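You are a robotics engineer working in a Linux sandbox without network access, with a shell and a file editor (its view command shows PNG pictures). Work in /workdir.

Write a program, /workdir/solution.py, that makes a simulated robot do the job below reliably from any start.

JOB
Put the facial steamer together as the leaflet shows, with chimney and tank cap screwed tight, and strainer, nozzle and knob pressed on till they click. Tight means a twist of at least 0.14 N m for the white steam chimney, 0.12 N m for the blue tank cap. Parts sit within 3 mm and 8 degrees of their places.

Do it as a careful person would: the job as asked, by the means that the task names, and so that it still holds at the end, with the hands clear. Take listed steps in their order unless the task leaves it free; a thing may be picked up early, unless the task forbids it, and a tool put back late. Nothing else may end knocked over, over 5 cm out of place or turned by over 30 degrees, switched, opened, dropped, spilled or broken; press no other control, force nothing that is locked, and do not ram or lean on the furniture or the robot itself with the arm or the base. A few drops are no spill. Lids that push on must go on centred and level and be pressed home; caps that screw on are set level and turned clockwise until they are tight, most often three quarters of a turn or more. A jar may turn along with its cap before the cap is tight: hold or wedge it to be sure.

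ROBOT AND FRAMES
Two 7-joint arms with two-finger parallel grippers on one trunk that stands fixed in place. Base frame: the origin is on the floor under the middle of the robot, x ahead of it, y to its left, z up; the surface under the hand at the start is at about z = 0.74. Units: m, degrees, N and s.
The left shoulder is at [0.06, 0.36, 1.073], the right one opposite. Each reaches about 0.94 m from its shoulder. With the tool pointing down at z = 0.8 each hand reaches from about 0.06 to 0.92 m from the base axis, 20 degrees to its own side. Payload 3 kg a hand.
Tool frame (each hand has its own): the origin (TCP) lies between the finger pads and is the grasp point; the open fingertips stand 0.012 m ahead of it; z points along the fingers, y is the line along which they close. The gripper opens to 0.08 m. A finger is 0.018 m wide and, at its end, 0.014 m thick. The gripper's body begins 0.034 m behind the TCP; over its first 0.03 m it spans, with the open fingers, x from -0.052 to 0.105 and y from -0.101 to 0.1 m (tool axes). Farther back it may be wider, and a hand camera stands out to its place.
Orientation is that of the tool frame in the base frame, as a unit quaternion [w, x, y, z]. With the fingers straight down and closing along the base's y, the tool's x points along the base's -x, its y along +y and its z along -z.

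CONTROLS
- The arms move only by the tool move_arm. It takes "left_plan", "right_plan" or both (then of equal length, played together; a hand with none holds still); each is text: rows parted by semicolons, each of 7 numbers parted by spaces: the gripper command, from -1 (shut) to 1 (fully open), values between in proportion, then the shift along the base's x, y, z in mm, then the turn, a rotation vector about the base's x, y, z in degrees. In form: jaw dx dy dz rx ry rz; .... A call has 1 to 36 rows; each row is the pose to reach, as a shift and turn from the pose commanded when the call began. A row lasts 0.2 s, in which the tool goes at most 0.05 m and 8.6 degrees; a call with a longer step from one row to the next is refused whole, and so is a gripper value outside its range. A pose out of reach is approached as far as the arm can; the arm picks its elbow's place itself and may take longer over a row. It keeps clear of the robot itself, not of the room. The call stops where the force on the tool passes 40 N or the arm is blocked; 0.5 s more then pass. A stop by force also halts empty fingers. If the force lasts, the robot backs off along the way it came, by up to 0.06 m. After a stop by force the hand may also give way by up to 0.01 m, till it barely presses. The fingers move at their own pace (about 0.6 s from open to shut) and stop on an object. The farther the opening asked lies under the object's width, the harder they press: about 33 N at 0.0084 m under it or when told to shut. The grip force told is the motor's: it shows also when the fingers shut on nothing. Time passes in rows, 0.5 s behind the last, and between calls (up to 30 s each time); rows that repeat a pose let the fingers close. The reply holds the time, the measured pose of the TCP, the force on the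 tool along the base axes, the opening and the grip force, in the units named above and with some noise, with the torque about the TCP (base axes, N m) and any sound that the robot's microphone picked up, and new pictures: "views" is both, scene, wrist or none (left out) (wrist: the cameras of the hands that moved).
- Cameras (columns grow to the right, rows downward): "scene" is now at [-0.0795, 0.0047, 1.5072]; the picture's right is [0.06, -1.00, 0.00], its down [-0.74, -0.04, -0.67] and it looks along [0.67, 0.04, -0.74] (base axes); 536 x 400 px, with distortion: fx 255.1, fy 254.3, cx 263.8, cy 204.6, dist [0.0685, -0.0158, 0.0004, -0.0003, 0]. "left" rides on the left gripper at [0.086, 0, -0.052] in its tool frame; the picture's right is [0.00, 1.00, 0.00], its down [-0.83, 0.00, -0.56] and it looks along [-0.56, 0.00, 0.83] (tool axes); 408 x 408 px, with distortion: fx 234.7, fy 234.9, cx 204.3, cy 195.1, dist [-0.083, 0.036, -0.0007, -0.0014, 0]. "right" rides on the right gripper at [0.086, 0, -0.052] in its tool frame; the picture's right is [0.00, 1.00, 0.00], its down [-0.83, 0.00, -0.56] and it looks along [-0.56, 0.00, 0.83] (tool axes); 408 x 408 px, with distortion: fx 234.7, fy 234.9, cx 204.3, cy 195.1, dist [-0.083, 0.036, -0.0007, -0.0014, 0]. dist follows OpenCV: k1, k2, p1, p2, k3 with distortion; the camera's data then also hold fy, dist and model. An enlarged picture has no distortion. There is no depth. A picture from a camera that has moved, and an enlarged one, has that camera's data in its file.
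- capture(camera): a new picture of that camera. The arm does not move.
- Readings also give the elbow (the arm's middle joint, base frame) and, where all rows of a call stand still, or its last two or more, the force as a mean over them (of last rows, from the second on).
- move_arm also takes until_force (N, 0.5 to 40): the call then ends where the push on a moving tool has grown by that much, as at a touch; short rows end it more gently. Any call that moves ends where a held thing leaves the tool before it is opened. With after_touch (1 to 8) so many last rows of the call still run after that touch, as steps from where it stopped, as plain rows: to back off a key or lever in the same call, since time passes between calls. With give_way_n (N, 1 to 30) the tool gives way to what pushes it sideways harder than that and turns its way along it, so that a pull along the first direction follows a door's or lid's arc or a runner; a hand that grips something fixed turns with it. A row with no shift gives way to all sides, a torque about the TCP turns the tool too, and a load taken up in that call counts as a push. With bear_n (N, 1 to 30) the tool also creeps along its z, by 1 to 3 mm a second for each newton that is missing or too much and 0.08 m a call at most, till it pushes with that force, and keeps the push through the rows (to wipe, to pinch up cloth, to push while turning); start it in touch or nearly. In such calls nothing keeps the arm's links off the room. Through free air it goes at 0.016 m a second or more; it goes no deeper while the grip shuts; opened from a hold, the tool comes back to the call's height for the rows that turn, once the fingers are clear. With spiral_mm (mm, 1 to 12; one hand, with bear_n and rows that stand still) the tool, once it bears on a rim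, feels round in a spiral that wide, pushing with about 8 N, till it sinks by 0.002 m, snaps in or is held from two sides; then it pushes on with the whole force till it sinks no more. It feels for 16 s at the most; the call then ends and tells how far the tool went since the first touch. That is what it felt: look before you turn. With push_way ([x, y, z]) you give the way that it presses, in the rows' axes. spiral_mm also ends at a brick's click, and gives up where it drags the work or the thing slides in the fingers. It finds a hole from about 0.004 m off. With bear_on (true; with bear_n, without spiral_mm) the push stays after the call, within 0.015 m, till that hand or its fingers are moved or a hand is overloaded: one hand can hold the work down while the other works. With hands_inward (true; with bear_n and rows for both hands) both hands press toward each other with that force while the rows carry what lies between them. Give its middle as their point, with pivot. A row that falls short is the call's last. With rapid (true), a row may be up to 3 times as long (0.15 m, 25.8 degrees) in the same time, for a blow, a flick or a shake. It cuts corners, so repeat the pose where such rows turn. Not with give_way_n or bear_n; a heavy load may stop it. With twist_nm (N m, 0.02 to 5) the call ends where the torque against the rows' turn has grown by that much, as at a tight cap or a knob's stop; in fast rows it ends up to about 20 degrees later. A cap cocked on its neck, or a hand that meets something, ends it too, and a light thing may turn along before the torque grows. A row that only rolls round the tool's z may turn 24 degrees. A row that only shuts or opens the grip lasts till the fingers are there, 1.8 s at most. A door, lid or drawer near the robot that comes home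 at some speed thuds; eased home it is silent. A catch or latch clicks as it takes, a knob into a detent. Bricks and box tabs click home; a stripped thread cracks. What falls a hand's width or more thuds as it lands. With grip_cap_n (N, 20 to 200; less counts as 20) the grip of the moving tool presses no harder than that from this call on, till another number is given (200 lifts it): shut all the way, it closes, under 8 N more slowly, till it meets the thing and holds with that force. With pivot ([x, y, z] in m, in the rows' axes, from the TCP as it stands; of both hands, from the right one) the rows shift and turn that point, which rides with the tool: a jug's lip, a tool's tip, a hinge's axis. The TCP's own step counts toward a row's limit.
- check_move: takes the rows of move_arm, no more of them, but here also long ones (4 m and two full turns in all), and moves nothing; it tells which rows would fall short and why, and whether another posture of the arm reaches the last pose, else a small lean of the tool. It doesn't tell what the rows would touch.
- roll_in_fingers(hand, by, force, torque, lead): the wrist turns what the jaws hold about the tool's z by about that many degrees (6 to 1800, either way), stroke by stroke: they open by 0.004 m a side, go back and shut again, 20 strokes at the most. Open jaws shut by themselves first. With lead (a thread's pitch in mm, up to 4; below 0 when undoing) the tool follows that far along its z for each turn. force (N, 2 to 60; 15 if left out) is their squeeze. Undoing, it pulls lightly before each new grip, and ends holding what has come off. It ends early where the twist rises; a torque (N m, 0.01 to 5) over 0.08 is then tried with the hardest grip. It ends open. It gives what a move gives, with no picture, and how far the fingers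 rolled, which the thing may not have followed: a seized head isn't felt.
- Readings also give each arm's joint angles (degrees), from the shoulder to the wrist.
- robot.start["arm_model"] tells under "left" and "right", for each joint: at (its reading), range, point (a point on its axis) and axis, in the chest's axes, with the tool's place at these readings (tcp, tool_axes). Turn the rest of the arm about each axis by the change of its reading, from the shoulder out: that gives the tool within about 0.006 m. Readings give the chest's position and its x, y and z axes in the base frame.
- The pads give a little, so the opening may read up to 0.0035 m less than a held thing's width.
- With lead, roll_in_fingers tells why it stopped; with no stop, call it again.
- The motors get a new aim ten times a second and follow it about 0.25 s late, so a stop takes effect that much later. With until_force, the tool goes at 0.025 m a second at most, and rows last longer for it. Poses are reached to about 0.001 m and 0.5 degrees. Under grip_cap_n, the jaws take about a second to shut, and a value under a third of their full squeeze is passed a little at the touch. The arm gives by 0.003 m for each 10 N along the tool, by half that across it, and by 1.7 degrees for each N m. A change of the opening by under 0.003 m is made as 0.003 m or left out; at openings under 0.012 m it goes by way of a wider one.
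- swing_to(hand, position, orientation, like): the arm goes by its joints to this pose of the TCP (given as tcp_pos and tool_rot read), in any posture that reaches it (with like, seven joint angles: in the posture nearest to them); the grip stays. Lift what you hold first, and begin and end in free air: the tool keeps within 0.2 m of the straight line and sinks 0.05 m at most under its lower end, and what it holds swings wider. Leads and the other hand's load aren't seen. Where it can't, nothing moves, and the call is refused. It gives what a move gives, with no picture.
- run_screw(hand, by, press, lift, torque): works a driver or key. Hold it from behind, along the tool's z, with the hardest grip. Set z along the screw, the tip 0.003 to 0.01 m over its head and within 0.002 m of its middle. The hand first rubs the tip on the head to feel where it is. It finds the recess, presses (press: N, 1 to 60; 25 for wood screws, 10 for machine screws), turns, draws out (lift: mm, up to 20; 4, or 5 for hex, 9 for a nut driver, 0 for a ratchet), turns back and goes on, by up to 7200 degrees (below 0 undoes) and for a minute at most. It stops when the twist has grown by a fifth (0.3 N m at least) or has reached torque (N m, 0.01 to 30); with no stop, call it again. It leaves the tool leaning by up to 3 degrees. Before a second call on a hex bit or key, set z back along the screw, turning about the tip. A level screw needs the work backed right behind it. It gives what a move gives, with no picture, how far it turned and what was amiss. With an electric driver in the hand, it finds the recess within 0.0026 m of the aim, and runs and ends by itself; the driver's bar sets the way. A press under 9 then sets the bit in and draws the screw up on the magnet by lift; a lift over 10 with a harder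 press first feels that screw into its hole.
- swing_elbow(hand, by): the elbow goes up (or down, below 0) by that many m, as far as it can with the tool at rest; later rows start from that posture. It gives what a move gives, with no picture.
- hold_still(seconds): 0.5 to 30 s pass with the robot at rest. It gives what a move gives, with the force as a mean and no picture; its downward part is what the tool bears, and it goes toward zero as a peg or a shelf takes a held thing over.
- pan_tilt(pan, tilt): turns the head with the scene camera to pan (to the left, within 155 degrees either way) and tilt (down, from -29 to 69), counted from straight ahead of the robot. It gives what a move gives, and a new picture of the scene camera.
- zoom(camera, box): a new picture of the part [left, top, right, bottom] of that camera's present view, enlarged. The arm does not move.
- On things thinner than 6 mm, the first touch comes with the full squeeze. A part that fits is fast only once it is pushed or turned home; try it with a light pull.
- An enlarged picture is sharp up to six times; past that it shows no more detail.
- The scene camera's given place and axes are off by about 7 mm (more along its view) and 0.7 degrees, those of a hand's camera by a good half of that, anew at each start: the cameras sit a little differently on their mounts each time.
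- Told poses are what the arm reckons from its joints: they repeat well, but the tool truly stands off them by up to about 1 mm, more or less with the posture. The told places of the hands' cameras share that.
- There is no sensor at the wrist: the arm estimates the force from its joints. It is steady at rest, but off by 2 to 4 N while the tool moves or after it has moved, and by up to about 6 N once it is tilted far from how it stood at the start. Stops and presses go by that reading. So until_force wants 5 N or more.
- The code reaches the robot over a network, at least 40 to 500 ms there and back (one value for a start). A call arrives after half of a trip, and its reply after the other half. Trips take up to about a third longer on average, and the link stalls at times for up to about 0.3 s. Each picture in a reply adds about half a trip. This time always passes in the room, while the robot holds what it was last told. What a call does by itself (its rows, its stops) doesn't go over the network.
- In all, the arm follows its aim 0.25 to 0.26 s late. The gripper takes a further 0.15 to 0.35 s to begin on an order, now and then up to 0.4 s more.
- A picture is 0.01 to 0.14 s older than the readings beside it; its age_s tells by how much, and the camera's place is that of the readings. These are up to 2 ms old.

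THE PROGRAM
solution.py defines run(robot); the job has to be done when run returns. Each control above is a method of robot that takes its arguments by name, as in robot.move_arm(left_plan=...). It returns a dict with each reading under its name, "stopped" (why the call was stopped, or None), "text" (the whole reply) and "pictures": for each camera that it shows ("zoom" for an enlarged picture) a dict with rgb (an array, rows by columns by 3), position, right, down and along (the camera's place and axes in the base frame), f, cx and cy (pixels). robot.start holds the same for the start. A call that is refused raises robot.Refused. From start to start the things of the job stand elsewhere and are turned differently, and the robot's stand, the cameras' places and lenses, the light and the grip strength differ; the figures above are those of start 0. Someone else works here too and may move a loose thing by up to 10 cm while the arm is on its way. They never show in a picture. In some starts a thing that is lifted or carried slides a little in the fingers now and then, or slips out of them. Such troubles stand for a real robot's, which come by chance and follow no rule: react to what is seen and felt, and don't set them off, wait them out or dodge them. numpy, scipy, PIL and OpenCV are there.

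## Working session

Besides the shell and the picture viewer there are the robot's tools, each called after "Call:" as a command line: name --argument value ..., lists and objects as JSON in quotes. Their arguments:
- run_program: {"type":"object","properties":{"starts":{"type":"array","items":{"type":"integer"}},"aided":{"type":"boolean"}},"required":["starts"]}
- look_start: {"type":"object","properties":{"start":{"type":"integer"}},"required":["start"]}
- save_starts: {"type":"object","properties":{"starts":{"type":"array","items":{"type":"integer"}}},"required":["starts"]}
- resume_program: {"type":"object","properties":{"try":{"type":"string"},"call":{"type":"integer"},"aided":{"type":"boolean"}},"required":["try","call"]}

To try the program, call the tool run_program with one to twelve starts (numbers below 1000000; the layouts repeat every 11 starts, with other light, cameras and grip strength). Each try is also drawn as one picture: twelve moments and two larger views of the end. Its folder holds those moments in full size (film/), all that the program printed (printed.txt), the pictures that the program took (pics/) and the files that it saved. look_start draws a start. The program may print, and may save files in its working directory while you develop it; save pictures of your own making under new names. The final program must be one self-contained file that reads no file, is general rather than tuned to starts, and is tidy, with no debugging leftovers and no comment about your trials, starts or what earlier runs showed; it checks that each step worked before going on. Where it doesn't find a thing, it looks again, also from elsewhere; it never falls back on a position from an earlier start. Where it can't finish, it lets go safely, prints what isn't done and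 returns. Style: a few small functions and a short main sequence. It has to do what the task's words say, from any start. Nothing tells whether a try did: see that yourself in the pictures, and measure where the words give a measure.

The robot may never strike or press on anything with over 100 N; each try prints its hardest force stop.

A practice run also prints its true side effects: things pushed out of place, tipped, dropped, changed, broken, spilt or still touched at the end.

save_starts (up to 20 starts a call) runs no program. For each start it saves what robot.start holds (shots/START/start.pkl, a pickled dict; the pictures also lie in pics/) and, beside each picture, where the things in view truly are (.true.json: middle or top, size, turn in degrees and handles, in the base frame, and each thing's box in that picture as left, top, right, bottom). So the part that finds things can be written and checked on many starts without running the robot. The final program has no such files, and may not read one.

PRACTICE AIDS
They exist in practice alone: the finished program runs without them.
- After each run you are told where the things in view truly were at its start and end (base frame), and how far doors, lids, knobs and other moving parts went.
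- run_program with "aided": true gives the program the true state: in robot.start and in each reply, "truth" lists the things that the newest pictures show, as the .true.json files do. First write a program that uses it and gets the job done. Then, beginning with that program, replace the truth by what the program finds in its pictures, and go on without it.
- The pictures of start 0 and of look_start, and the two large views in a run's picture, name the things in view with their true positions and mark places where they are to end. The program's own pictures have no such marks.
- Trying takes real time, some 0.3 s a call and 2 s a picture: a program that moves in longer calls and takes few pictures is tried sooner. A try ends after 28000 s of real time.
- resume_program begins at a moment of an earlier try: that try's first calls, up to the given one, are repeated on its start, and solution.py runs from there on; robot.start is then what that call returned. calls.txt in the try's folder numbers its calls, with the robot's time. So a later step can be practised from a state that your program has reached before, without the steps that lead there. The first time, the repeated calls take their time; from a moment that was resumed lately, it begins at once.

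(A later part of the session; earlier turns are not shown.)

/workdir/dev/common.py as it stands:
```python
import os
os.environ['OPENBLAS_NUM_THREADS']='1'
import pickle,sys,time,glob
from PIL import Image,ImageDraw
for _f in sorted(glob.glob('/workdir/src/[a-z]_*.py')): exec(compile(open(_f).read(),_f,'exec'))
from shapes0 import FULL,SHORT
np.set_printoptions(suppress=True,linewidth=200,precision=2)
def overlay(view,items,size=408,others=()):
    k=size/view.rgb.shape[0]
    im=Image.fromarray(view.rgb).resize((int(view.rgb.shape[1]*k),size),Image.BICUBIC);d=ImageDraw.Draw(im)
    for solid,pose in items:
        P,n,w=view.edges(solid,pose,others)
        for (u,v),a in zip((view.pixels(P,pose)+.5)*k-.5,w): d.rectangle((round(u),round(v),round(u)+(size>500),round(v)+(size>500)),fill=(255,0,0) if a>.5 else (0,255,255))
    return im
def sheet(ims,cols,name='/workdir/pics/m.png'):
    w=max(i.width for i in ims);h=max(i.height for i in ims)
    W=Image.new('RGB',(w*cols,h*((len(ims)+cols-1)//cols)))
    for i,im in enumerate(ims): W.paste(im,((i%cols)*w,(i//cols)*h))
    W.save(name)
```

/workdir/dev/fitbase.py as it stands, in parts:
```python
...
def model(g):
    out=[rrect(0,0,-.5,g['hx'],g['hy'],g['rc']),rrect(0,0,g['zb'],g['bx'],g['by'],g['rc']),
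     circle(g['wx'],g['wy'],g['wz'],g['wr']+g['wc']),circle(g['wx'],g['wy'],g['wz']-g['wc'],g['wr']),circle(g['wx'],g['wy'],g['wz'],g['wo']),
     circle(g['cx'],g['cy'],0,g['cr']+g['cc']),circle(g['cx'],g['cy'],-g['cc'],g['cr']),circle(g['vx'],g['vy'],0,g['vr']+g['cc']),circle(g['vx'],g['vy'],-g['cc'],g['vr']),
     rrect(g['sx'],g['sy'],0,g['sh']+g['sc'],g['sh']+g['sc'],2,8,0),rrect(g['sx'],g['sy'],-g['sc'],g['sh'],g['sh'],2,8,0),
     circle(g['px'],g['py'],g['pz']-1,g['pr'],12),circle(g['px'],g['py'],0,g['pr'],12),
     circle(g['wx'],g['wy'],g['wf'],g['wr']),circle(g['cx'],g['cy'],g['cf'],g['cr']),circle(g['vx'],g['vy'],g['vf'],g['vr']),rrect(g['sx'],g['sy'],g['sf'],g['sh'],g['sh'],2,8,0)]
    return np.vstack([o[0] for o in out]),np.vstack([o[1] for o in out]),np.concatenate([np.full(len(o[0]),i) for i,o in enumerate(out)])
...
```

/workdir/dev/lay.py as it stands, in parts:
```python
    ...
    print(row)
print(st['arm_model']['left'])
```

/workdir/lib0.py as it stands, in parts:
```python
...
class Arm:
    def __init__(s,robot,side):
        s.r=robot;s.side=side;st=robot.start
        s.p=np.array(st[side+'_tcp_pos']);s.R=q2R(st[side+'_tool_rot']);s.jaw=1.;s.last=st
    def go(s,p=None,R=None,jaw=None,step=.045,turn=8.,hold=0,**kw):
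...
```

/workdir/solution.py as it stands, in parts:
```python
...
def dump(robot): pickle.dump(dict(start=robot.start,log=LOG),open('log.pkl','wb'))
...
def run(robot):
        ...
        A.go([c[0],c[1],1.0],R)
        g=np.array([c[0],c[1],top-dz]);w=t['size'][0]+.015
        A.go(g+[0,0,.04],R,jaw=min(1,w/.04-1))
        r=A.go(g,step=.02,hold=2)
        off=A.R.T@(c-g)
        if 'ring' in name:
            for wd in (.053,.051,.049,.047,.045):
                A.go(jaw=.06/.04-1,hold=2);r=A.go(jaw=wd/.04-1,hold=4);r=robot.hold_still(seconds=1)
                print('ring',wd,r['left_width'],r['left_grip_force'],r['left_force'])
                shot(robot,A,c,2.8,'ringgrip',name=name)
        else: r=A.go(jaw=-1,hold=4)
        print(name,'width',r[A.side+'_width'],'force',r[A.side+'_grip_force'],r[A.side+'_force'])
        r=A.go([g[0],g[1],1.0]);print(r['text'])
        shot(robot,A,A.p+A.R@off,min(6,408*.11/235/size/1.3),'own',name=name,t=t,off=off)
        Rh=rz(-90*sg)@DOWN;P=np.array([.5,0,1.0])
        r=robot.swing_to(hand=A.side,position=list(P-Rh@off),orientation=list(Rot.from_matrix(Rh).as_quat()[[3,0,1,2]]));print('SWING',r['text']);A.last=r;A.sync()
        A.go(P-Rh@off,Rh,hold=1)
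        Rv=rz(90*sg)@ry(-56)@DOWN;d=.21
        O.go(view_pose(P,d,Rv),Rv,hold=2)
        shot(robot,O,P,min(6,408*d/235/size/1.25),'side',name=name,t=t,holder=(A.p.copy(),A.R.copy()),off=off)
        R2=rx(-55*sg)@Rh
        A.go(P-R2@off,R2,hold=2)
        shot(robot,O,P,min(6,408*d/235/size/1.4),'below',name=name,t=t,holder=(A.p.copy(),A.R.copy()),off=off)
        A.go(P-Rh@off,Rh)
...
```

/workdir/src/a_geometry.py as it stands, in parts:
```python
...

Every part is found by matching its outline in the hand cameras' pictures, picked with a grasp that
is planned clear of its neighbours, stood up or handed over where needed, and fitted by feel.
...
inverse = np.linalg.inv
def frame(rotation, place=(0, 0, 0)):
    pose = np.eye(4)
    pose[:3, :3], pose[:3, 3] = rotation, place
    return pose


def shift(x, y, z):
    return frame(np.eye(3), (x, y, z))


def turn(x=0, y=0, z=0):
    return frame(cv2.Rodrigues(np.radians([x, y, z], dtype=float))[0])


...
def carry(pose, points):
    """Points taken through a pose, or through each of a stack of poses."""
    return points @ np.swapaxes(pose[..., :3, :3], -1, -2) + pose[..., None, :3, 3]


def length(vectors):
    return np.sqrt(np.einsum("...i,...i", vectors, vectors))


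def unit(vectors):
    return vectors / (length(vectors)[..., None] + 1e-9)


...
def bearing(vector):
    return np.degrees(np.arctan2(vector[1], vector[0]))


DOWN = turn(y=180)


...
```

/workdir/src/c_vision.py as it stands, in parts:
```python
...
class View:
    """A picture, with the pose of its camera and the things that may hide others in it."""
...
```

View /workdir/pics/m.png

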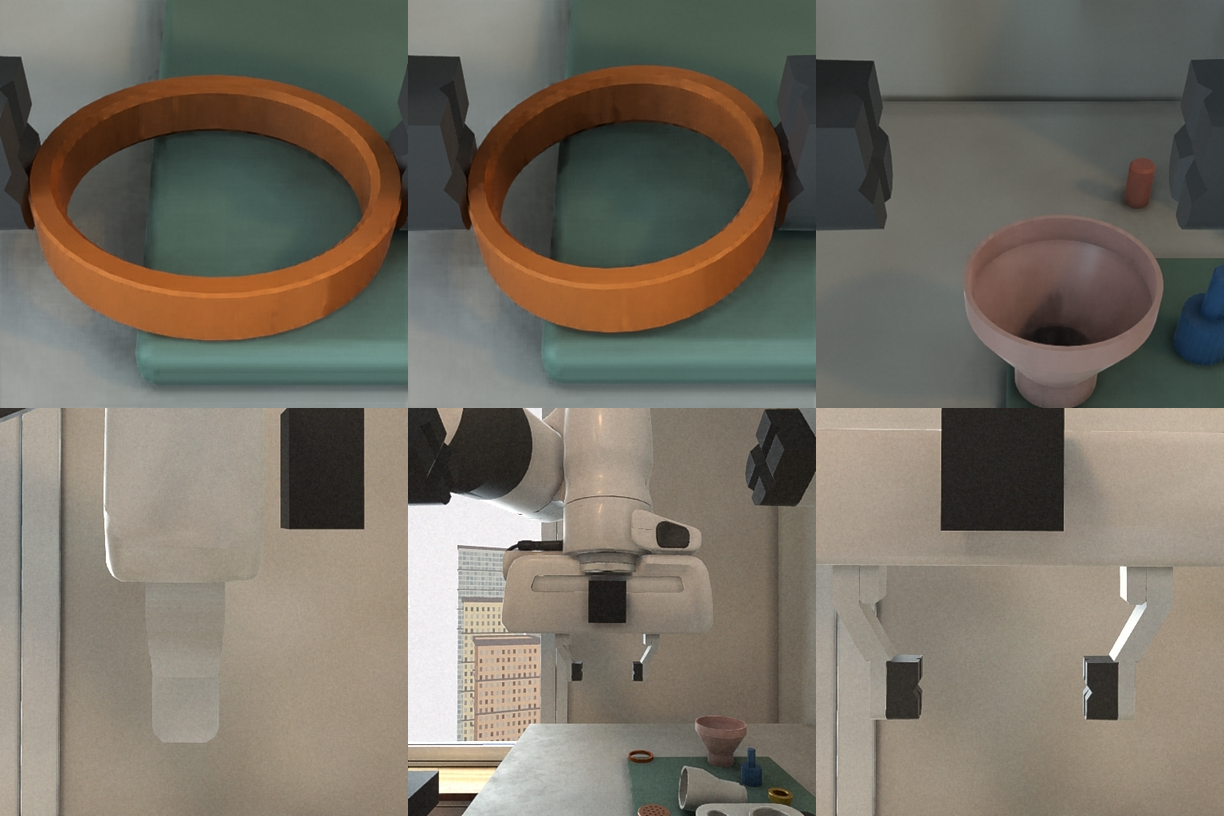

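```bash
cd /workdir; cat > src/d_arm.py <<'E'


# ---------------------------------------------------------------- the arms

class Chain:
    """An arm's joints: where they put the tool, and which angles reach a pose."""

    EASY = np.array([0, 20, 0, 100, 0, 60, -45])

    def __init__(self, model, chest):
        self.zero, limits = np.array(model["at"]), np.array(model["range"])
        self.least, self.most = limits[:, 0] + (8, 8, 8, 32, 8, 8, 12), limits[:, 1] - (8, 8, 8, 8, 8, 8, 12)
        self.points = carry(chest, np.array(model["point"]) * 1000)
        self.axes = unit(np.array(model["axis"])) @ chest[:3, :3].T
        self.tool = chest @ frame(np.transpose(model["tool_axes"]), np.array(model["tcp"]) * 1000)

    def forward(self, joints):
        """For each row of angles: the tool's pose, and a point on and the direction of every joint's axis."""
        pose, points, axes = np.eye(4) + np.zeros((len(joints), 1, 1)), [], []
        for point, axis, angle in zip(self.points, self.axes, np.radians(joints - self.zero).T):
            points.append(pose[:, :3, :3] @ point + pose[:, :3, 3])
            axes.append(pose[:, :3, :3] @ axis)
            twist = frame(np.cross(np.eye(3), axis), np.cross(point, axis)) - np.diag([0, 0, 0, 1])
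            pose = pose @ (np.eye(4) + np.sin(angle)[:, None, None] * twist
                           + (1 - np.cos(angle))[:, None, None] * (twist @ twist))
        return pose @ self.tool, np.stack(points, 1), np.stack(axes, 1)

    def solve(self, poses, joints, rounds=25):
        """Angles near the given ones that reach each pose, and whether they do."""
        for left in range(rounds, -1, -1):
            tool, points, axes = self.forward(joints)
            twist = Rotation.from_matrix(poses[:, :3, :3] @ tool[:, :3, :3].swapaxes(1, 2)).as_rotvec()
            error = np.c_[(poses - tool)[:, :3, 3] / 300, twist]
            if not left:
                return joints, length(error) < .006
            slopes = np.concatenate([np.cross(axes, tool[:, None, :3, 3] - points) / 300, axes], 2)
            slopes *= np.where((joints <= self.least) | (joints >= self.most), .2 + .8 * (left % 2), 1)[..., None]
            ease = np.radians(self.EASY - joints) * (0, 0, .25, 0, .03, 0, 0) * (left > 5)
            error = error / np.maximum(length(error) / .7, 1)[:, None] - (ease[:, None] @ slopes)[:, 0]
            step = slopes @ np.linalg.solve(slopes.swapaxes(1, 2) @ slopes + .002 * np.eye(6), error[..., None])
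            joints = np.clip(joints + np.degrees(step[..., 0] + ease), self.least, self.most)

    def postures(self, poses):
        """Easy angles for each pose, and whether they reach it."""
        heading = bearing((poses[:, :3, 3] - self.points[0]).T)
        joints = self.EASY + np.outer(-heading, np.eye(7)[0])
        across = self.forward(joints)[0][:, :3, :2].swapaxes(1, 2) @ poses[:, :3, :2]
        roll = bearing([across[:, 0, 0] + across[:, 1, 1], across[:, 1, 0] - across[:, 0, 1]])
        joints[:, 6] -= roll
        return self.solve(poses, np.clip(joints, self.least, self.most))


class Arm:
    """One arm with its gripper and its camera."""

    def __init__(self, robot, side):
        start = robot.start
        self.robot, self.side, self.picture = robot, side, start["pictures"][side]
        chest = frame(np.transpose(start["chest axes"]), np.array(start["chest position"]) * 1000)
        self.chain = Chain(start["arm_model"][side], chest)
        self.note(start)
        self.pose, self.opening = self.measured, 80
        self.mount, self.mount_error = inverse(self.pose) @ View(self.picture).told, np.eye(4)

    def note(self, reply):
        def read(name):
            return np.array(reply[f"{self.side}_{name}"])
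        self.measured = frame(Rotation.from_quat(np.roll(read("tool_rot"), -1)).as_matrix(), read("tcp_pos") * 1000)
        self.joints, self.width, self.squeeze = read("joint angles"), read("width") * 1000, read("grip_force")
        self.force, self.torque = read("force"), read("wrist_torque")
        self.stopped, self.text = reply.get("stopped"), reply.get("text", "")

    def control(self, name, **arguments):
        """Runs one of the robot's own routines with this hand."""
        self.note(getattr(self.robot, name)(hand=self.side, **arguments))
        self.pose = self.measured

    def swing(self, pose, joints):
        turning = np.roll(Rotation.from_matrix(pose[:3, :3]).as_quat(), 1)
        self.control("swing_to", position=(pose[:3, 3] / 1000).tolist(), orientation=turning.tolist(), like=joints.tolist())

    def play(self, rows, **options):
        """Takes the tool through poses, one to a row. False if it was stopped or fell short."""
        for first in range(0, len(rows), 36):
            batch = np.array(rows[first:first + 36])
            turns = Rotation.from_matrix(batch[:, :3, :3] @ self.pose[:3, :3].T).as_rotvec(degrees=True)
            table = np.c_[np.full(len(batch), self.opening / 40 - 1), (batch - self.pose)[:, :3, 3], turns]
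            plan = ";".join(" ".join(f"{value:.3f}" for value in row) for row in table)
            self.note(self.robot.move_arm(**{f"{self.side}_plan": plan}, **options))
            if self.stopped or "short" in self.text or "bear_n" in options:
                self.pose = self.measured
                return False
            self.pose = batch[-1]
        return True

    def move(self, *poses, pace=45, rest=1, **options):
        """Takes the tool along straight lines through the poses, at a pace in mm a row."""
        rows = []
        for here, there in zip((self.pose, *poses), poses):
            rows += between(here, there, pace, min(pace, 8))
        return self.play(rows + rows[-1:] * rest, **options)

    def grip(self, opening):
        self.opening = min(opening, 80)
        self.play([self.pose] * 2)

    def look(self, place, span):
        """An enlarged picture of that many mm round a place."""
        seen = carry(inverse(self.measured @ self.mount @ self.mount_error), place)[0]
        flat = seen[:2] / seen[2]
        bend = np.polyval(self.picture["dist"][1::-1] + [1], flat @ flat)
        size = self.picture["rgb"].shape[0]
        half = np.clip(self.picture["f"] * span / seen[2], size / 6, size) / 2
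        middle = np.clip(flat * bend * self.picture["f"] + (self.picture["cx"], self.picture["cy"]), half, size - half)
        reply = self.robot.zoom(camera=self.side, box=np.r_[middle - half, middle + half].round().astype(int).tolist())
        return View(reply["pictures"]["zoom"], self.mount_error)
E
python3 - <<'E'
s=open('/workdir/src/a_geometry.py').read()
s=s.replace('''DOWN = turn(y=180)
''','''def between(here, there, pace, turning):
    """Poses along the straight line to another, no farther apart than the pace and the turning."""
    way = (there - here)[:3, 3]
    twist = Rotation.from_matrix(here[:3, :3].T @ there[:3, :3]).as_rotvec(degrees=True)
    count = int(max(length(way) / pace, length(twist) / turning)) + 1
    return [shift(*way * share) @ here @ turn(*twist * share) for share in np.arange(1, count + 1) / count]


DOWN = turn(y=180)
''')
open('/workdir/src/a_geometry.py','w').write(s)
E
cd dev; cat > t.py <<'E'
from common import *
d=pickle.load(open('../runs/006_start3/log.pkl','rb'));st=d['start']
class R: start=st
print(st['pictures']['left']['dist'],type(st['pictures']['left']['dist']),st.keys())
for side in('left','right'):
    A=Arm(R,side);P=[];Q=[]
    for l in d['log']:
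        if l['side']==side: A.note(l['last']);P.append(A.measured);Q.append(A.joints)
    P=np.array(P);Q=np.array(Q)
    T=A.chain.forward(Q)[0];print('fk',abs(T-P)[:,:3,3].max(0),abs(T-P)[:,:3,:3].max())
    t0=time.time();q,ok=A.chain.postures(P);print(time.time()-t0,ok.mean())
    for a,b,o in list(zip(q,Q,ok))[::4]: print(a.round(),b.round(),o)
print(A.mount)
E
python3 t.py
```

```text
[-0.08  0.04 -0.   -0.    0.  ] <class 'numpy.ndarray'> dict_keys(['stopped', 'text', 'time_s', 'left_tcp_pos', 'left_tool_rot', 'left_force', 'left_wrist_torque', 'left_width', 'left_grip_force', 'left_joint angles', 'left_elbow', 'right_tcp_pos', 'right_tool_rot', 'right_force', 'right_wrist_torque', 'right_width', 'right_grip_force', 'right_joint angles', 'right_elbow', 'chest position', 'chest axes', 'head pan, tilt', 'truth', 'pictures', 'arm_model'])
fk [1.03 0.85 0.82] 0.0029872095034811073
0.07810282707214355 1.0
[ 46.   9.  -1. 126. -18.  36.  59.] [ 17.  10.  29. 126. -26.  38.  64.] True
[  31.   39.   -0.   82.   -0.   59. -119.] [  -0.   49.   44.   80.  -35.   66. -101.] True
[ -3. -19.   0. 146.  -0.  64.  -3.] [-24. -21.  21. 145.   7.  64.  -9.] True
[26. 32.  0. 78.  5. 78. 26.] [  4.  36.  31.  78. -13.  79.  35.] True
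[ 25.  -6.  -0. 147.  -0.  39. -29.] [ -4.  -6.  29. 146.   5.  39. -33.] True
[  5.   4.   0. 138.   0.  38. -40.] [-14.   4.  19. 138.  -2.  38. -38.] True
[ -0.  17.  -0. 114.  -0.  49. -42.] [-19.  18.  20. 114.  -8.  49. -36.] True
[ 18.  15.   0. 122.   0.  43. -33.] [ -7.  16.  25. 122. -10.  44. -26.] True
fk [0.52 1.11 0.84] 0.0028373587288598734
0.04495811462402344 0.9166666666666666
[ 32.   1.   6. 137. -18.  31.  53.] [ 10.   1.  28. 137. -18.  32.  53.] True
[  98.   73. -100.  109.   94.   82.  107.] [  -7.   39.   40.   93.  -28.   58. -108.] False
[-12. -17.  -2. 143.  -3.  64. -12.] [-35. -18.  21. 143.   4.  64. -18.] True
[20. 26.  1. 89.  3. 75. 20.] [ -7.  30.  34.  88. -12.  76.  29.] True
[  6.  12.  -2. 126.   0.  42.  44.] [-18.  13.  22. 126.  -7.  43.  50.] True
[ 2. 31. -3. 97.  2. 52. 40.] [-17.  32.  18.  97. -12.  53.  48.] True
[[ -0.    -0.83  -0.56  86.8 ]
 [  1.    -0.    -0.     0.17]
 [ -0.    -0.56   0.83 -52.7 ]
 [  0.     0.     0.     1.  ]]
```

```bash
cd /workdir; python3 - <<'E'
s=open('src/d_arm.py').read()
s=s.replace('np.polyval(self.picture["dist"][1::-1] + [1], flat @ flat)','np.polyval([*self.picture["dist"][1::-1], 1], flat @ flat)')
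s=s.replace('joints[:, 6] -= roll','joints[:, 6] += (180 - roll) % 360 - 180')
s=s.replace('''        roll = bearing([across[:, 0, 0] + across[:, 1, 1], across[:, 1, 0] - across[:, 0, 1]])
        joints[:, 6] += (180 - roll) % 360 - 180
''','''        joints[:, 6] -= bearing([across[:, 0, 0] + across[:, 1, 1], across[:, 1, 0] - across[:, 0, 1]])
''')
open('src/d_arm.py','w').write(s)
E
cat > dev/exp1.py <<'E'

import sys,pickle
LOG=[]
FULL=dict(boiler='steel boiler cup',filter='blue scale filter',ring='orange seal ring',chimney='white steam chimney',basket='gold aroma basket',stone='red aroma stone',nozzle='pink steam nozzle',tank='blue water tank',strainer='grey tank strainer',cap='blue tank cap',knob='black steam knob',cup='yellow measuring cup',vial='rose oil vial',hood='flared face hood',base='steamer base')
def say(A,tag):
    t=A.text; 
    print('%-16s'%tag,A.measured[:3,3].round(1),'cmd',(A.pose-A.measured)[:3,3].round(1),'F',A.force,'T',A.torque,'w %.1f g %.0f'%(A.width,A.squeeze),'|',A.stopped,'|',t.split('time_s')[0][:400].replace('\n',' '));sys.stdout.flush()
def snap(A,p,span,tag):
    v=A.look(np.array(p,float),span);LOG.append(dict(tag=tag,side=A.side,rgb=v.rgb,told=v.told,f=v.focal,c=v.centre,tool=A.measured,width=A.width))
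    pickle.dump(LOG,open('log.pkl','wb'))
def at(p,yaw=0): return shift(*p)@turn(z=yaw)@DOWN
def up(A,z=1020): P=A.pose.copy();P[2,3]=z;return P
def run(robot):
    sys.stdout=open('out.txt','w');np.set_printoptions(suppress=True)
    L,R=Arm(robot,'left'),Arm(robot,'right')
    T={t['name']:t for t in robot.start['truth']}
    b=np.array(T['steamer base']['centre'])*1000;b[2]=793
    def locate(A,name,yaw=0):
        c=np.array(T[FULL[name]]['centre'])*1000
        A.move(up(A),at((c[0],c[1],1020),yaw),at((c[0],c[1],900),yaw))
        for t in robot.capture(camera=A.side)['truth']: T[t['name']]=t
        t=T[FULL[name]];c=np.array(t['centre'])*1000;c[2]=t['foot_top_z'][0]*1000
        return c,t
    def pick(A,name,h,w,yaw=0,off=(0,0,0)):
        for k in range(3):
            c,t=locate(A,name,yaw)
            if name=='tank': yaw=(t['yaw']+45)%90-45
            A.grip(w);A.move(at(c+off+(0,0,h+30),yaw));A.move(at(c+off+(0,0,h),yaw),pace=10,until_force=10)
            A.grip(0);say(A,name+' grip')
            A.move(up(A,c[2]+h+30),pace=10);A.move(up(A))
            if A.width>1: break
        snap(A,A.measured[:3,3]-(0,0,h/2),90,name+' held');return c
    def put(A,name,xy,z,yaw=0,above=35,force=8,off=(0,0,0)):
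        p=b+(*xy,z)+off
        A.move(at((p[0],p[1],1020),yaw),at(p+(0,0,above),yaw),rest=2);say(A,name+' hover');snap(A,p-(0,0,10),110,name+' hover')
        A.move(at(p-(0,0,2),yaw),pace=4,until_force=force);say(A,name+' down')
        if A.measured[2,3]>p[2]+3:
            A.play([A.pose]*3,bear_n=10,spiral_mm=4);say(A,name+' spiral')
        snap(A,p-(0,0,10),100,name+' down')
    def leave(A,name,w):
        p=A.measured[:3,3].copy();A.grip(w);A.move(up(A,p[2]+40),pace=20,rest=2);snap(A,p-(0,0,10),110,name+' left');A.move(up(A))
    def touch(A,p,tag):
        A.grip(0);A.move(at((p[0],p[1],1020)),at(p+np.array([0,0,22])),rest=2);A.move(at(p+np.array([0,0,6])),pace=2,until_force=6);say(A,tag)
        A.control if 0 else None
        A.note(robot.hold_still(seconds=1));say(A,tag+' still');A.move(up(A))
    if T[FULL['chimney']]['tilt']==0:
        R.move(at((400,-480,1050)))
        touch(L,b+(-10,5,0),'top');touch(L,b+(-110,70,-45),'board')
        pick(L,'boiler',53.5,60);put(L,'boiler',WELL,-28+53.5,above=50);leave(L,'boiler',56)
        pick(L,'filter',59.5,30);put(L,'filter',WELL,-25+59.5,above=55);leave(L,'filter',26)
        pick(L,'ring',16,20,off=(0,24.7,0));put(L,'ring',WELL,21+12+1,off=(0,24.7,0),above=30)
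        L.grip(8);say(L,'ring open');snap(L,b+(*WELL,20),90,'ring open');leave(L,'ring',8)
        L.grip(47);put(L,'ringpress',WELL,20+12,above=20);leave(L,'ringpress',47)
        pick(L,'chimney',76,60,yaw=60);put(L,'chimney',WELL,3+76,yaw=100,above=45)
        for k in range(4):
            rows=between(L.pose,L.pose@turn(z=170),50,8)
            L.play(rows,bear_n=6,twist_nm=.2);say(L,'screw');print(L.text)
            if L.stopped: break
            L.grip(56);L.play(between(L.pose,L.pose@turn(z=-170),50,22));L.grip(0)
        L.note(robot.hold_still(seconds=1));say(L,'still')
        L.control('roll_in_fingers',by=360,force=30,torque=.2,lead=3);say(L,'roll');print(L.text)
        leave(L,'chimney',60)
        pick(L,'nozzle',26,62);put(L,'nozzle',WELL,3+87+26)
        L.move(shift(0,0,-14)@L.pose,pace=2,until_force=30);say(L,'nozzle press');print(L.text)
        leave(L,'nozzle',60)
        pick(L,'hood',80,30,off=(0,50.5,0));put(L,'hood',WELL,3+87+10+80,off=(0,50.5,0),above=40);leave(L,'hood',20)
        R.move(at((500,-200,1000),20));snap(R,b+(16,47,100),330,'end')
    else:
        L.move(at((400,480,1050)))
        touch(R,b+(-10,5,0),'top')
        pick(R,'tank',68,70);put(R,'tank',SQUARE,-19+68);leave(R,'tank',66)
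        pick(R,'strainer',39.5,44);put(R,'strainer',SQUARE,-19+89-26+39.5)
        R.move(shift(0,0,-8)@R.pose,pace=2,until_force=30);say(R,'strainer press');print(R.text)
        leave(R,'strainer',40)
        pick(R,'cap',22,52);put(R,'cap',SQUARE,-19+77+22)
        for k in range(3):
            R.control('roll_in_fingers',by=720,force=30,torque=.18,lead=3);say(R,'roll');print(R.text)
            if 'twist' in R.text: break
        leave(R,'cap',52)
        pick(R,'knob',15,44);put(R,'knob',PIN,15,above=25)
        R.move(shift(0,0,-12)@R.pose,pace=2,until_force=30);say(R,'knob press');print(R.text)
        leave(R,'knob',40)
        pick(R,'vial',50,32);put(R,'vial',SMALL_POCKET,-16+50);leave(R,'vial',30)
        L.move(at((500,200,1000),-20));snap(L,b+(0,0,30),250,'end')
E
cat > build.sh <<'E'
#!/bin/bash
cd /workdir; cat src/[a-z]_*.py "$@" > solution.py; python3 -m py_compile solution.py
E
chmod +x build.sh; ./build.sh dev/exp1.py
```

```text
(no output)
```

Call:
run_program --starts '[0,4]' --aided true

```text
start 0: the program ran to its end; ended at 265 s after 134 calls; force stops 0; side effects: none; picture: runs/008_start0/film.png
truly, at the start (base frame, m): steel boiler cup middle [0.403, 0.334, 0.764], turned 167.0 degrees; blue scale filter middle [0.52, 0.454, 0.771], turned -17.0 degrees; orange seal ring middle [0.519, 0.029, 0.752], turned -22.0 degrees; gold aroma basket middle [0.471, 0.16, 0.756], turned -103.0 degrees; red aroma stone middle [0.506, 0.262, 0.765], turned 18.0 degrees; flared face hood middle [0.784, 0.331, 0.789], turned -170.0 degrees; blue water tank middle [0.751, -0.131, 0.792], turned 0.0 degrees; yellow measuring cup middle [0.635, -0.396, 0.764], turned 11.0 degrees; rose oil vial middle [0.624, -0.135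, 0.776], turned -61.0 degrees; white steam chimney middle [0.747, 0.2, 0.795], turned -90.0 degrees; pink steam nozzle middle [0.569, 0.272, 0.766], turned -157.0 degrees; grey tank strainer middle [0.512, -0.316, 0.761], turned 157.0 degrees; blue tank cap middle [0.595, -0.266, 0.761], turned -115.0 degrees; black steam knob middle [0.485, -0.133, 0.754], turned 170.0 degrees; steamer base middle [0.637, 0.01, 0.776], turned -90.0 degrees; steamer board middle [0.647, 0.01, 0.761], turned -90.0 degrees
truly, at the end (base frame, m): gold aroma basket middle [0.471, 0.16, 0.756], turned -103.0 degrees; red aroma stone middle [0.506, 0.262, 0.765], turned 18.0 degrees; flared face hood middle [0.651, 0.059, 0.93], turned -168.0 degrees; blue water tank middle [0.751, -0.131, 0.792], turned 0.0 degrees; yellow measuring cup middle [0.635, -0.396, 0.764], turned 11.0 degrees; rose oil vial middle [0.624, -0.135, 0.776], turned -61.0 degrees; white steam chimney middle [0.652, 0.059, 0.841], turned -161.0 degrees; pink steam nozzle middle [0.652, 0.059, 0.897], turned -171.0 degrees; grey tank strainer middle [0.512, -0.316, 0.761], turned 157.0 degrees; blue tank cap middle [0.595, -0.266, 0.761], turned -115.0 degrees; black steam knob middle [0.485, -0.133, 0.754], turned 169.0 degrees; steamer base middle [0.636, 0.013, 0.776], turned -90.0 degrees; steamer board middle [0.647, 0.01, 0.761], turned -90.0 degrees; steamer leaflet middle [0.912, 0.038, 0.873], turned -91.0 degrees

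start 4: the program ran to its end; ended at 214 s after 98 calls; force stops 0; side effects: none; picture: runs/008_start4/film.png
truly, at the start (base frame, m): steel boiler cup middle [0.543, 0.261, 0.772], turned -99.0 degrees; blue scale filter middle [0.556, 0.19, 0.779], turned -50.0 degrees; orange seal ring middle [0.586, 0.416, 0.749], turned 117.0 degrees; gold aroma basket middle [0.632, 0.165, 0.761], turned 115.0 degrees; red aroma stone middle [0.652, 0.311, 0.765], turned -140.0 degrees; flared face hood middle [0.918, 0.327, 0.781], turned -54.0 degrees; blue water tank middle [0.702, -0.162, 0.792], turned 179.0 degrees; yellow measuring cup middle [0.504, 0.02, 0.756], turned 86.0 degrees; rose oil vial middle [0.851, -0.267, 0.776], turned -134.0 degrees; white steam chimney middle [0.748, 0.257, 0.775], turned 123.0 degrees; pink steam nozzle middle [0.686, 0.44, 0.758], turned -109.0 degrees; grey tank strainer middle [0.713, -0.436, 0.757], turned -129.0 degrees; blue tank cap middle [0.451, -0.119, 0.753], turned -148.0 degrees; black steam knob middle [0.635, -0.379, 0.756], turned 63.0 degrees; steamer base middle [0.687, 0.01, 0.776], turned -90.0 degrees; steamer board middle [0.697, 0.01, 0.761], turned -90.0 degrees
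truly, at the end (base frame, m): steel boiler cup middle [0.543, 0.261, 0.772], turned -99.0 degrees; blue scale filter middle [0.556, 0.19, 0.779], turned -50.0 degrees; orange seal ring middle [0.586, 0.416, 0.749], turned 117.0 degrees; gold aroma basket middle [0.632, 0.165, 0.761], turned 115.0 degrees; red aroma stone middle [0.652, 0.311, 0.765], turned -140.0 degrees; flared face hood middle [0.918, 0.327, 0.781], turned -54.0 degrees; blue water tank middle [0.713, -0.048, 0.817], turned 179.0 degrees; yellow measuring cup middle [0.504, 0.02, 0.756], turned 86.0 degrees; rose oil vial middle [0.645, 0.084, 0.807], turned -128.0 degrees; white steam chimney middle [0.749, 0.258, 0.775], turned 103.0 degrees; pink steam nozzle middle [0.686, 0.44, 0.758], turned -109.0 degrees; blue tank cap middle [0.713, -0.048, 0.862], turned 35.0 degrees; black steam knob middle [0.65, -0.051, 0.807], turned 62.0 degrees; steamer base middle [0.687, 0.01, 0.776], turned -91.0 degrees; steamer board middle [0.697, 0.01, 0.761], turned -90.0 degrees; steamer leaflet middle [0.957, 0.01, 0.873], turned -90.0 degrees
```

```bash
cd /workdir; cut -c1-330 runs/008_start0/out.txt | grep -av "^left_\|^right_\|^chest\|^head\|^time_s"
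```

```text
top              [627.3  15.  804.9] cmd [0. 0. 0.] F [ 2.3 -3.1 -0.4] T [0.24 0.45 0.  ] w 0.0 g 26 | stopped in row 9 (left hand): the force on the tool changed by as much as was asked; the commanded pose now lies on the row's line, as far along as the tool got | 
top still        [627.4  15.  804.9] cmd [-0.1  0.   0. ] F [ 2.3 -3.2 -0.2] T [0.25 0.45 0.03] w 0.0 g 26 | None | 
board            [526.9  79.6 760.3] cmd [0. 0. 0.] F [ 2.4 -1.4  0. ] T [0.12 0.27 0.  ] w 0.0 g 26 | stopped in row 8 (left hand): the force on the tool changed by as much as was asked; the commanded pose now lies on the row's line, as far along as the tool got | 
board still      [526.9  79.6 760.2] cmd [0.  0.  0.1] F [ 2.5 -1.4 -0.1] T [ 0.08  0.27 -0.01] w 0.0 g 26 | None | 
boiler grip      [403.1 334.1 792.9] cmd [-0.1 -0.1  0.6] F [-0.4 -2.9 -1.8] T [ 0.14  0.09 -0.01] w 42.8 g 33 | None | 
boiler hover     [652.9  57.5 868.1] cmd [ 0.1 -0.5  0.4] F [ 1.4 -2.9 -1.1] T [ 0.25  0.18 -0.01] w 42.8 g 34 | None | 
boiler down      [653.2  57.4 821. ] cmd [0. 0. 0.] F [ 2.6  0.  -1.3] T [-0.08  0.22  0.05] w 42.8 g 33 | stopped in row 15 (left hand): the force on the tool changed by as much as was asked; the commanded pose now lies on the row's line, as far along as the tool got | 
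filter grip      [519.8 453.7 799.4] cmd [0.2 0.3 0.1] F [ 2.2 -2.3 -0.5] T [0.33 0.23 0.02] w 12.8 g 32 | None | 
filter hover     [652.6  56.9 882. ] cmd [0.4 0.1 0.5] F [-0.1 -1.9 -0.3] T [0.11 0.14 0.1 ] w 12.8 g 33 | None | 
filter down      [653.1  56.5 831. ] cmd [0. 0. 0.] F [ 1.5 -2.   0.4] T [0.12 0.15 0.03] w 12.8 g 33 | stopped in row 16 (left hand): the force on the tool changed by as much as was asked; the commanded pose now lies on the row's line, as far along as the tool got | 
filter spiral    [650.2  55.6 830.5] cmd [0. 0. 0.] F [ 1.2 -3.5  4.3] T [0.13 0.17 0.14] w 13.2 g 33 | None | 
ring grip        [517.4  53.6 760. ] cmd [1.6 0.1 4. ] F [ 1.5 -2.9 -0.7] T [0.25 0.23 0.04] w 4.8 g 33 | None | 
ring hover       [651.4  81.6 853.2] cmd [1.6 0.1 3.8] F [ 2.2 -2.5 -0.5] T [0.22 0.34 0.01] w 4.8 g 32 | None | 
ring down        [652.   82.1 829. ] cmd [0. 0. 0.] F [-0.1 -1.4 -0.1] T [0.09 0.06 0.  ] w 4.8 g 33 | stopped in row 9 (left hand): the force on the tool changed by as much as was asked; the commanded pose now lies on the row's line, as far along as the tool got | 
ring open        [651.   82.1 829.2] cmd [ 1.   0.  -0.2] F [ 1.8 -1.6 -1.6] T [0.11 0.25 0.06] w 7.6 g 0 | None | 
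ringpress hover  [652.   56.8 845. ] cmd [1.  0.2 0. ] F [ 3.  -3.7 -2.3] T [0.35 0.38 0.01] w 46.8 g 0 | None | 
ringpress down   [652.4  57.  825. ] cmd [0. 0. 0.] F [ 1.3 -5.4  0.9] T [0.44 0.14 0.12] w 46.8 g 0 | stopped in row 7 (left hand): the force on the tool changed by as much as was asked; the commanded pose now lies on the row's line, as far along as the tool got | 
chimney grip     [747.  200.3 824.2] cmd [ 0.  -0.3 -0.2] F [-1.1 -1.3 -1.2] T [ 0.13 -0.06  0.  ] w 41.2 g 33 | None | 
chimney hover    [653.1  57.2 917.1] cmd [-0.1 -0.2 -0.1] F [ 2.3 -1.8 -3.5] T [ 0.13  0.13 -0.03] w 41.2 g 33 | None | 
chimney down     [653.1  56.9 888.6] cmd [0. 0. 0.] F [ 2.  -1.4 -3.9] T [0.03 0.25 0.  ] w 41.2 g 32 | stopped in row 9 (left hand): the force on the tool changed by as much as was asked; the commanded pose now lies on the row's line, as far along as the tool got | 
chimney spiral   [651.4  60.  874.1] cmd [0. 0. 0.] F [-1.8 -2.6  0.4] T [ 0.28  0.41 -0.09] w 41.2 g 32 | stopped in row 3 (left hand): it sank and bears again, or is held from two sides; the commanded pose is now the measured one | 
screw            [651.5  59.9 873.3] cmd [0. 0. 0.] F [ 0.4 -4.6  0. ] T [0.38 0.2  0.09] w 41.2 g 33 | stopped in row 13 (left hand): the torque grew by the amount asked; the commanded pose is now the measured one | 
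left joints allow a turn about the tool's z of: [270.0, -120.0]
stopped in row 13 (left hand): the torque grew by the amount asked; the commanded pose is now the measured one
still            [651.4  59.9 873.3] cmd [0.1 0.  0. ] F [ 0.9 -4.5 -0.6] T [0.38 0.18 0.1 ] w 41.2 g 33 | None | 
roll             [651.6  60.1 870.9] cmd [0. 0. 0.] F [ 0.5 -3.5 -2. ] T [0.24 0.1  0.07] w 63.2 g 0 | None | 
fingers rolled: 360.0
strokes: 3
nozzle grip      [569.2 271.9 773.8] cmd [-0.2  0.1  0.2] F [ 0.9 -2.9  0. ] T [0.18 0.17 0.07] w 43.2 g 33 | None | 
nozzle hover     [653.1  57.2 943.7] cmd [-0.1 -0.2  0.3] F [ 2.8 -2.  -1.7] T [ 0.16  0.35 -0.07] w 43.2 g 32 | None | 
nozzle down      [653.6  57.3 914.6] cmd [0. 0. 0.] F [ 1.3 -2.5 -0.4] T [ 0.18  0.16 -0.04] w 43.2 g 33 | stopped in row 10 (left hand): the force on the tool changed by as much as was asked; the commanded pose now lies on the row's line, as far along as the tool got | 
nozzle spiral    [652.7  59.9 906.1] cmd [0. 0. 0.] F [-1.2 -1.   1.1] T [0.08 0.09 0.03] w 43.2 g 33 | stopped in row 3 (left hand): it sank and bears again, or is held from two sides; the commanded pose is now the measured one | 
nozzle press     [652.4  59.8 904.7] cmd [  0.3   0.1 -12.6] F [-14.2   3.9  25. ] T [ 0.34 -0.08 -0.05] w 43.2 g 32 | None | 
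left joints allow a turn about the tool's z of: [270.0, -120.0]
heard: snap
hood grip        [784.1 381.6 827. ] cmd [-0.1 -0.1  1. ] F [ 2.1 -1.3 -0.4] T [0.06 0.36 0.08] w 1.8 g 33 | None | 
hood hover       [ 653.4  107.  1012.1] cmd [-0.4  0.5  0.9] F [ 1.1 -4.6 -1.4] T [0.42 0.17 0.06] w 1.8 g 33 | None | 
hood down        [653.4 107.8 994.4] cmd [0. 0. 0.] F [ 1.5 -1.2 -0.6] T [0.13 0.22 0.01] w 1.8 g 33 | stopped in row 7 (left hand): the force on the tool changed by as much as was asked; the commanded pose now lies on the row's line, as far along as the tool got | 
hood spiral      [651.5 113.3 966.8] cmd [0. 0. 0.] F [-0.2 -2.  -1.5] T [ 0.07  0.01 -0.03] w 1.8 g 33 | stopped in row 3 (left hand): it sank and bears again, or is held from two sides; the commanded pose is now the measured one | 
```

```bash
cd /workdir; cut -c1-330 runs/008_start4/out.txt | grep -av "^left_\|^right_\|^chest\|^head\|^time_s"
```

```text
top              [676.7  15.2 805.5] cmd [0. 0. 0.] F [0.7 0.4 0.9] T [ 0.04  0.14 -0.02] w 0.0 g 31 | stopped in row 8 (right hand): the force on the tool changed by as much as was asked; the commanded pose now lies on the row's line, as far along as the tool got | 
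top still        [676.8  15.3 805.5] cmd [-0.1 -0.1  0. ] F [0.7 0.2 0.9] T [ 0.05  0.17 -0.02] w 0.0 g 30 | None | 
tank grip        [ 702.6 -162.8  815.8] cmd [-0.6  0.8  0.2] F [1.2 1.  1.6] T [-0.05  0.15  0.03] w 49.7 g 40 | None | 
tank hover       [713.4 -48.  877.3] cmd [-0.4  0.  -0.3] F [-0.6  0.7  0.7] T [ 0.05 -0.02 -0.13] w 49.7 g 40 | None | 
tank down        [713.2 -47.9 840.8] cmd [-0.2 -0.1 -0.8] F [0.7 1.1 3. ] T [-0.14  0.1   0.18] w 49.7 g 40 | None | 
strainer grip    [ 712.9 -436.1  779.2] cmd [0.1 0.1 0.3] F [0.6 1.9 1.7] T [-0.05  0.06  0.17] w 26.0 g 40 | None | 
strainer hover   [713.4 -48.5 910.9] cmd [-0.4  0.5  0.6] F [0.3 1.1 0.2] T [0.1  0.09 0.04] w 26.0 g 40 | None | 
strainer down    [713.3 -48.1 876.4] cmd [-0.3  0.1 -1.9] F [-0.7  0.2  4.9] T [-0.07 -0.08 -0.1 ] w 26.0 g 40 | None | 
strainer press   [714.  -47.6 875.8] cmd [-1.  -0.4 -9.3] F [-2.8 -2.  17.2] T [-0.14  0.05 -0.1 ] w 25.7 g 40 | None | 
right joints allow a turn about the tool's z of: [110.0, -260.0]
cap grip         [ 451.2 -119.8  761.8] cmd [-0.2  0.8  0.2] F [1.  0.9 1.1] T [-0.05  0.    0.05] w 34.8 g 40 | None | 
cap hover        [712.9 -48.2 907.8] cmd [0.1 0.2 0.2] F [0.7 2.2 0.9] T [-0.2  -0.04 -0.12] w 34.8 g 40 | None | 
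cap down         [713.5 -48.  874.9] cmd [0. 0. 0.] F [-0.2  1.1  3.4] T [-0.12  0.13 -0.09] w 34.8 g 40 | stopped in row 11 (right hand): the force on the tool changed by as much as was asked; the commanded pose now lies on the row's line, as far along as the tool got | 
roll             [712.3 -49.2 871. ] cmd [0. 0. 0.] F [-1.4  1.1  0.1] T [-0.14 -0.07  0.02] w 53.3 g 0 | the twist at the wrist rose to the torque asked for | 
fingers rolled: 531.0
strokes: 6
stopped: the twist at the wrist rose to the torque asked for
knob grip        [ 635.  -378.7  763.1] cmd [ 0.  -0.3 -0.1] F [0.2 2.  0.7] T [-0.08  0.05  0.09] w 27.3 g 40 | None | 
knob hover       [644.3 -58.3 833.2] cmd [-0.3  0.3 -0.2] F [-0.6  1.5  1.5] T [-0.16 -0.02 -0.02] w 27.3 g 40 | None | 
knob down        [644.8 -57.4 830.2] cmd [0. 0. 0.] F [-1.1  0.4  3.4] T [ 0.   -0.31 -0.03] w 27.3 g 40 | stopped in row 3 (right hand): the force on the tool changed by as much as was asked; the commanded pose now lies on the row's line, as far along as the tool got | 
knob spiral      [645.3 -56.1 829.3] cmd [0. 0. 0.] F [-0.2  1.2  9.4] T [ 0.02 -0.36 -0.13] w 27.3 g 40 | None | 
knob press       [646.6 -55.1 826.4] cmd [-1.3 -1.  -9.1] F [-4.5 -2.6 24.7] T [ 0.26 -1.32 -0.11] w 27.3 g 40 | None | 
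right joints allow a turn about the tool's z of: [120.0, -270.0]
vial grip        [ 850.7 -267.   800.8] cmd [ 0.3  0.  -2.8] F [-0.3  0.6  4.5] T [ 0.05 -0.01 -0.02] w 15.9 g 40 | None | 
vial hover       [644.1  82.9 861.8] cmd [-0.1  0.1  0.2] F [ 0.4 -0.1 -0.3] T [ 0.07  0.12 -0.01] w 15.9 g 40 | None | 
vial down        [645.3  83.3 831.9] cmd [0. 0. 0.] F [-0.5 -0.2  1.5] T [ 0.   -0.08  0.17] w 15.9 g 40 | stopped in row 11 (right hand): the force on the tool changed by as much as was asked; the commanded pose now lies on the row's line, as far along as the tool got | 
vial spiral      [645.2  81.  831.8] cmd [0. 0. 0.] F [0.2 0.5 0.5] T [-0.14  0.1  -0.18] w 15.6 g 40 | stopped in row 3 (right hand): it sank and bears again, or is held from two sides; the commanded pose is now the measured one | 
```

```bash
cd /workdir/dev; cat > show.py <<'E'
from common import *
L=pickle.load(open(glob.glob(f'../runs/{sys.argv[1]}/log.pkl')[0],'rb'));size=int(sys.argv[2]);cols=int(sys.argv[3]);ims=[]
for l in L:
    if len(sys.argv)>4 and not any(k in l['tag'] for k in sys.argv[4:]): continue
    im=Image.fromarray(l['rgb']).rotate(180).resize((size,size),Image.BICUBIC);ImageDraw.Draw(im).text((3,3),l['tag'],fill=(255,255,0));ims.append(im)
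sheet(ims,cols)
E
python3 show.py 008_start0 300 6 down left open end; cp ../pics/m.png ../pics/m0.png; python3 show.py 008_start4 300 6 down left end "knob h"; grep -a -A25 "nozzle press" ../runs/008_start0/out.txt | head -22
```

```text
nozzle press     [652.4  59.8 904.7] cmd [  0.3   0.1 -12.6] F [-14.2   3.9  25. ] T [ 0.34 -0.08 -0.05] w 43.2 g 32 | None | 
time_s: 218.2
left_tcp_pos: [0.6524, 0.0598, 0.9047]
left_tool_rot: [-0.001, -0.002, 1.0, -0.003]
left_force: [-14.2, 3.9, 25.0]
left_wrist_torque: [0.34, -0.08, -0.05]
left_width: 0.0432
left_grip_force: 32.4
left_joint angles: [8.6, 32.8, 20.6, 99.8, -14.0, 50.0, 35.5]
left_elbow: [0.2891, 0.2961, 1.2969]
right_tcp_pos: [0.3991, -0.4793, 1.0503]
right_tool_rot: [0.0, 0.001, 1.0, 0.0]
right_force: [0.3, 0.7, -0.1]
right_wrist_torque: [-0.26, -0.05, 0.04]
right_width: 0.08
right_grip_force: 0.1
right_joint angles: [0.1, -34.0, -18.7, 153.1, -11.9, 60.1, -9.5]
right_elbow: [-0.052, -0.3871, 1.3791]
left joints allow a turn about the tool's z of: [270.0, -120.0]
chest position: [-0.0009, -0.0002, 1.0732]
chest axes: [[1.0, 0.0, 0.0009], [0.0, 1.0, -0.0001], [-0.0009, 0.0001, 1.0]]
head pan, tilt: [3.2, 47.7]
```

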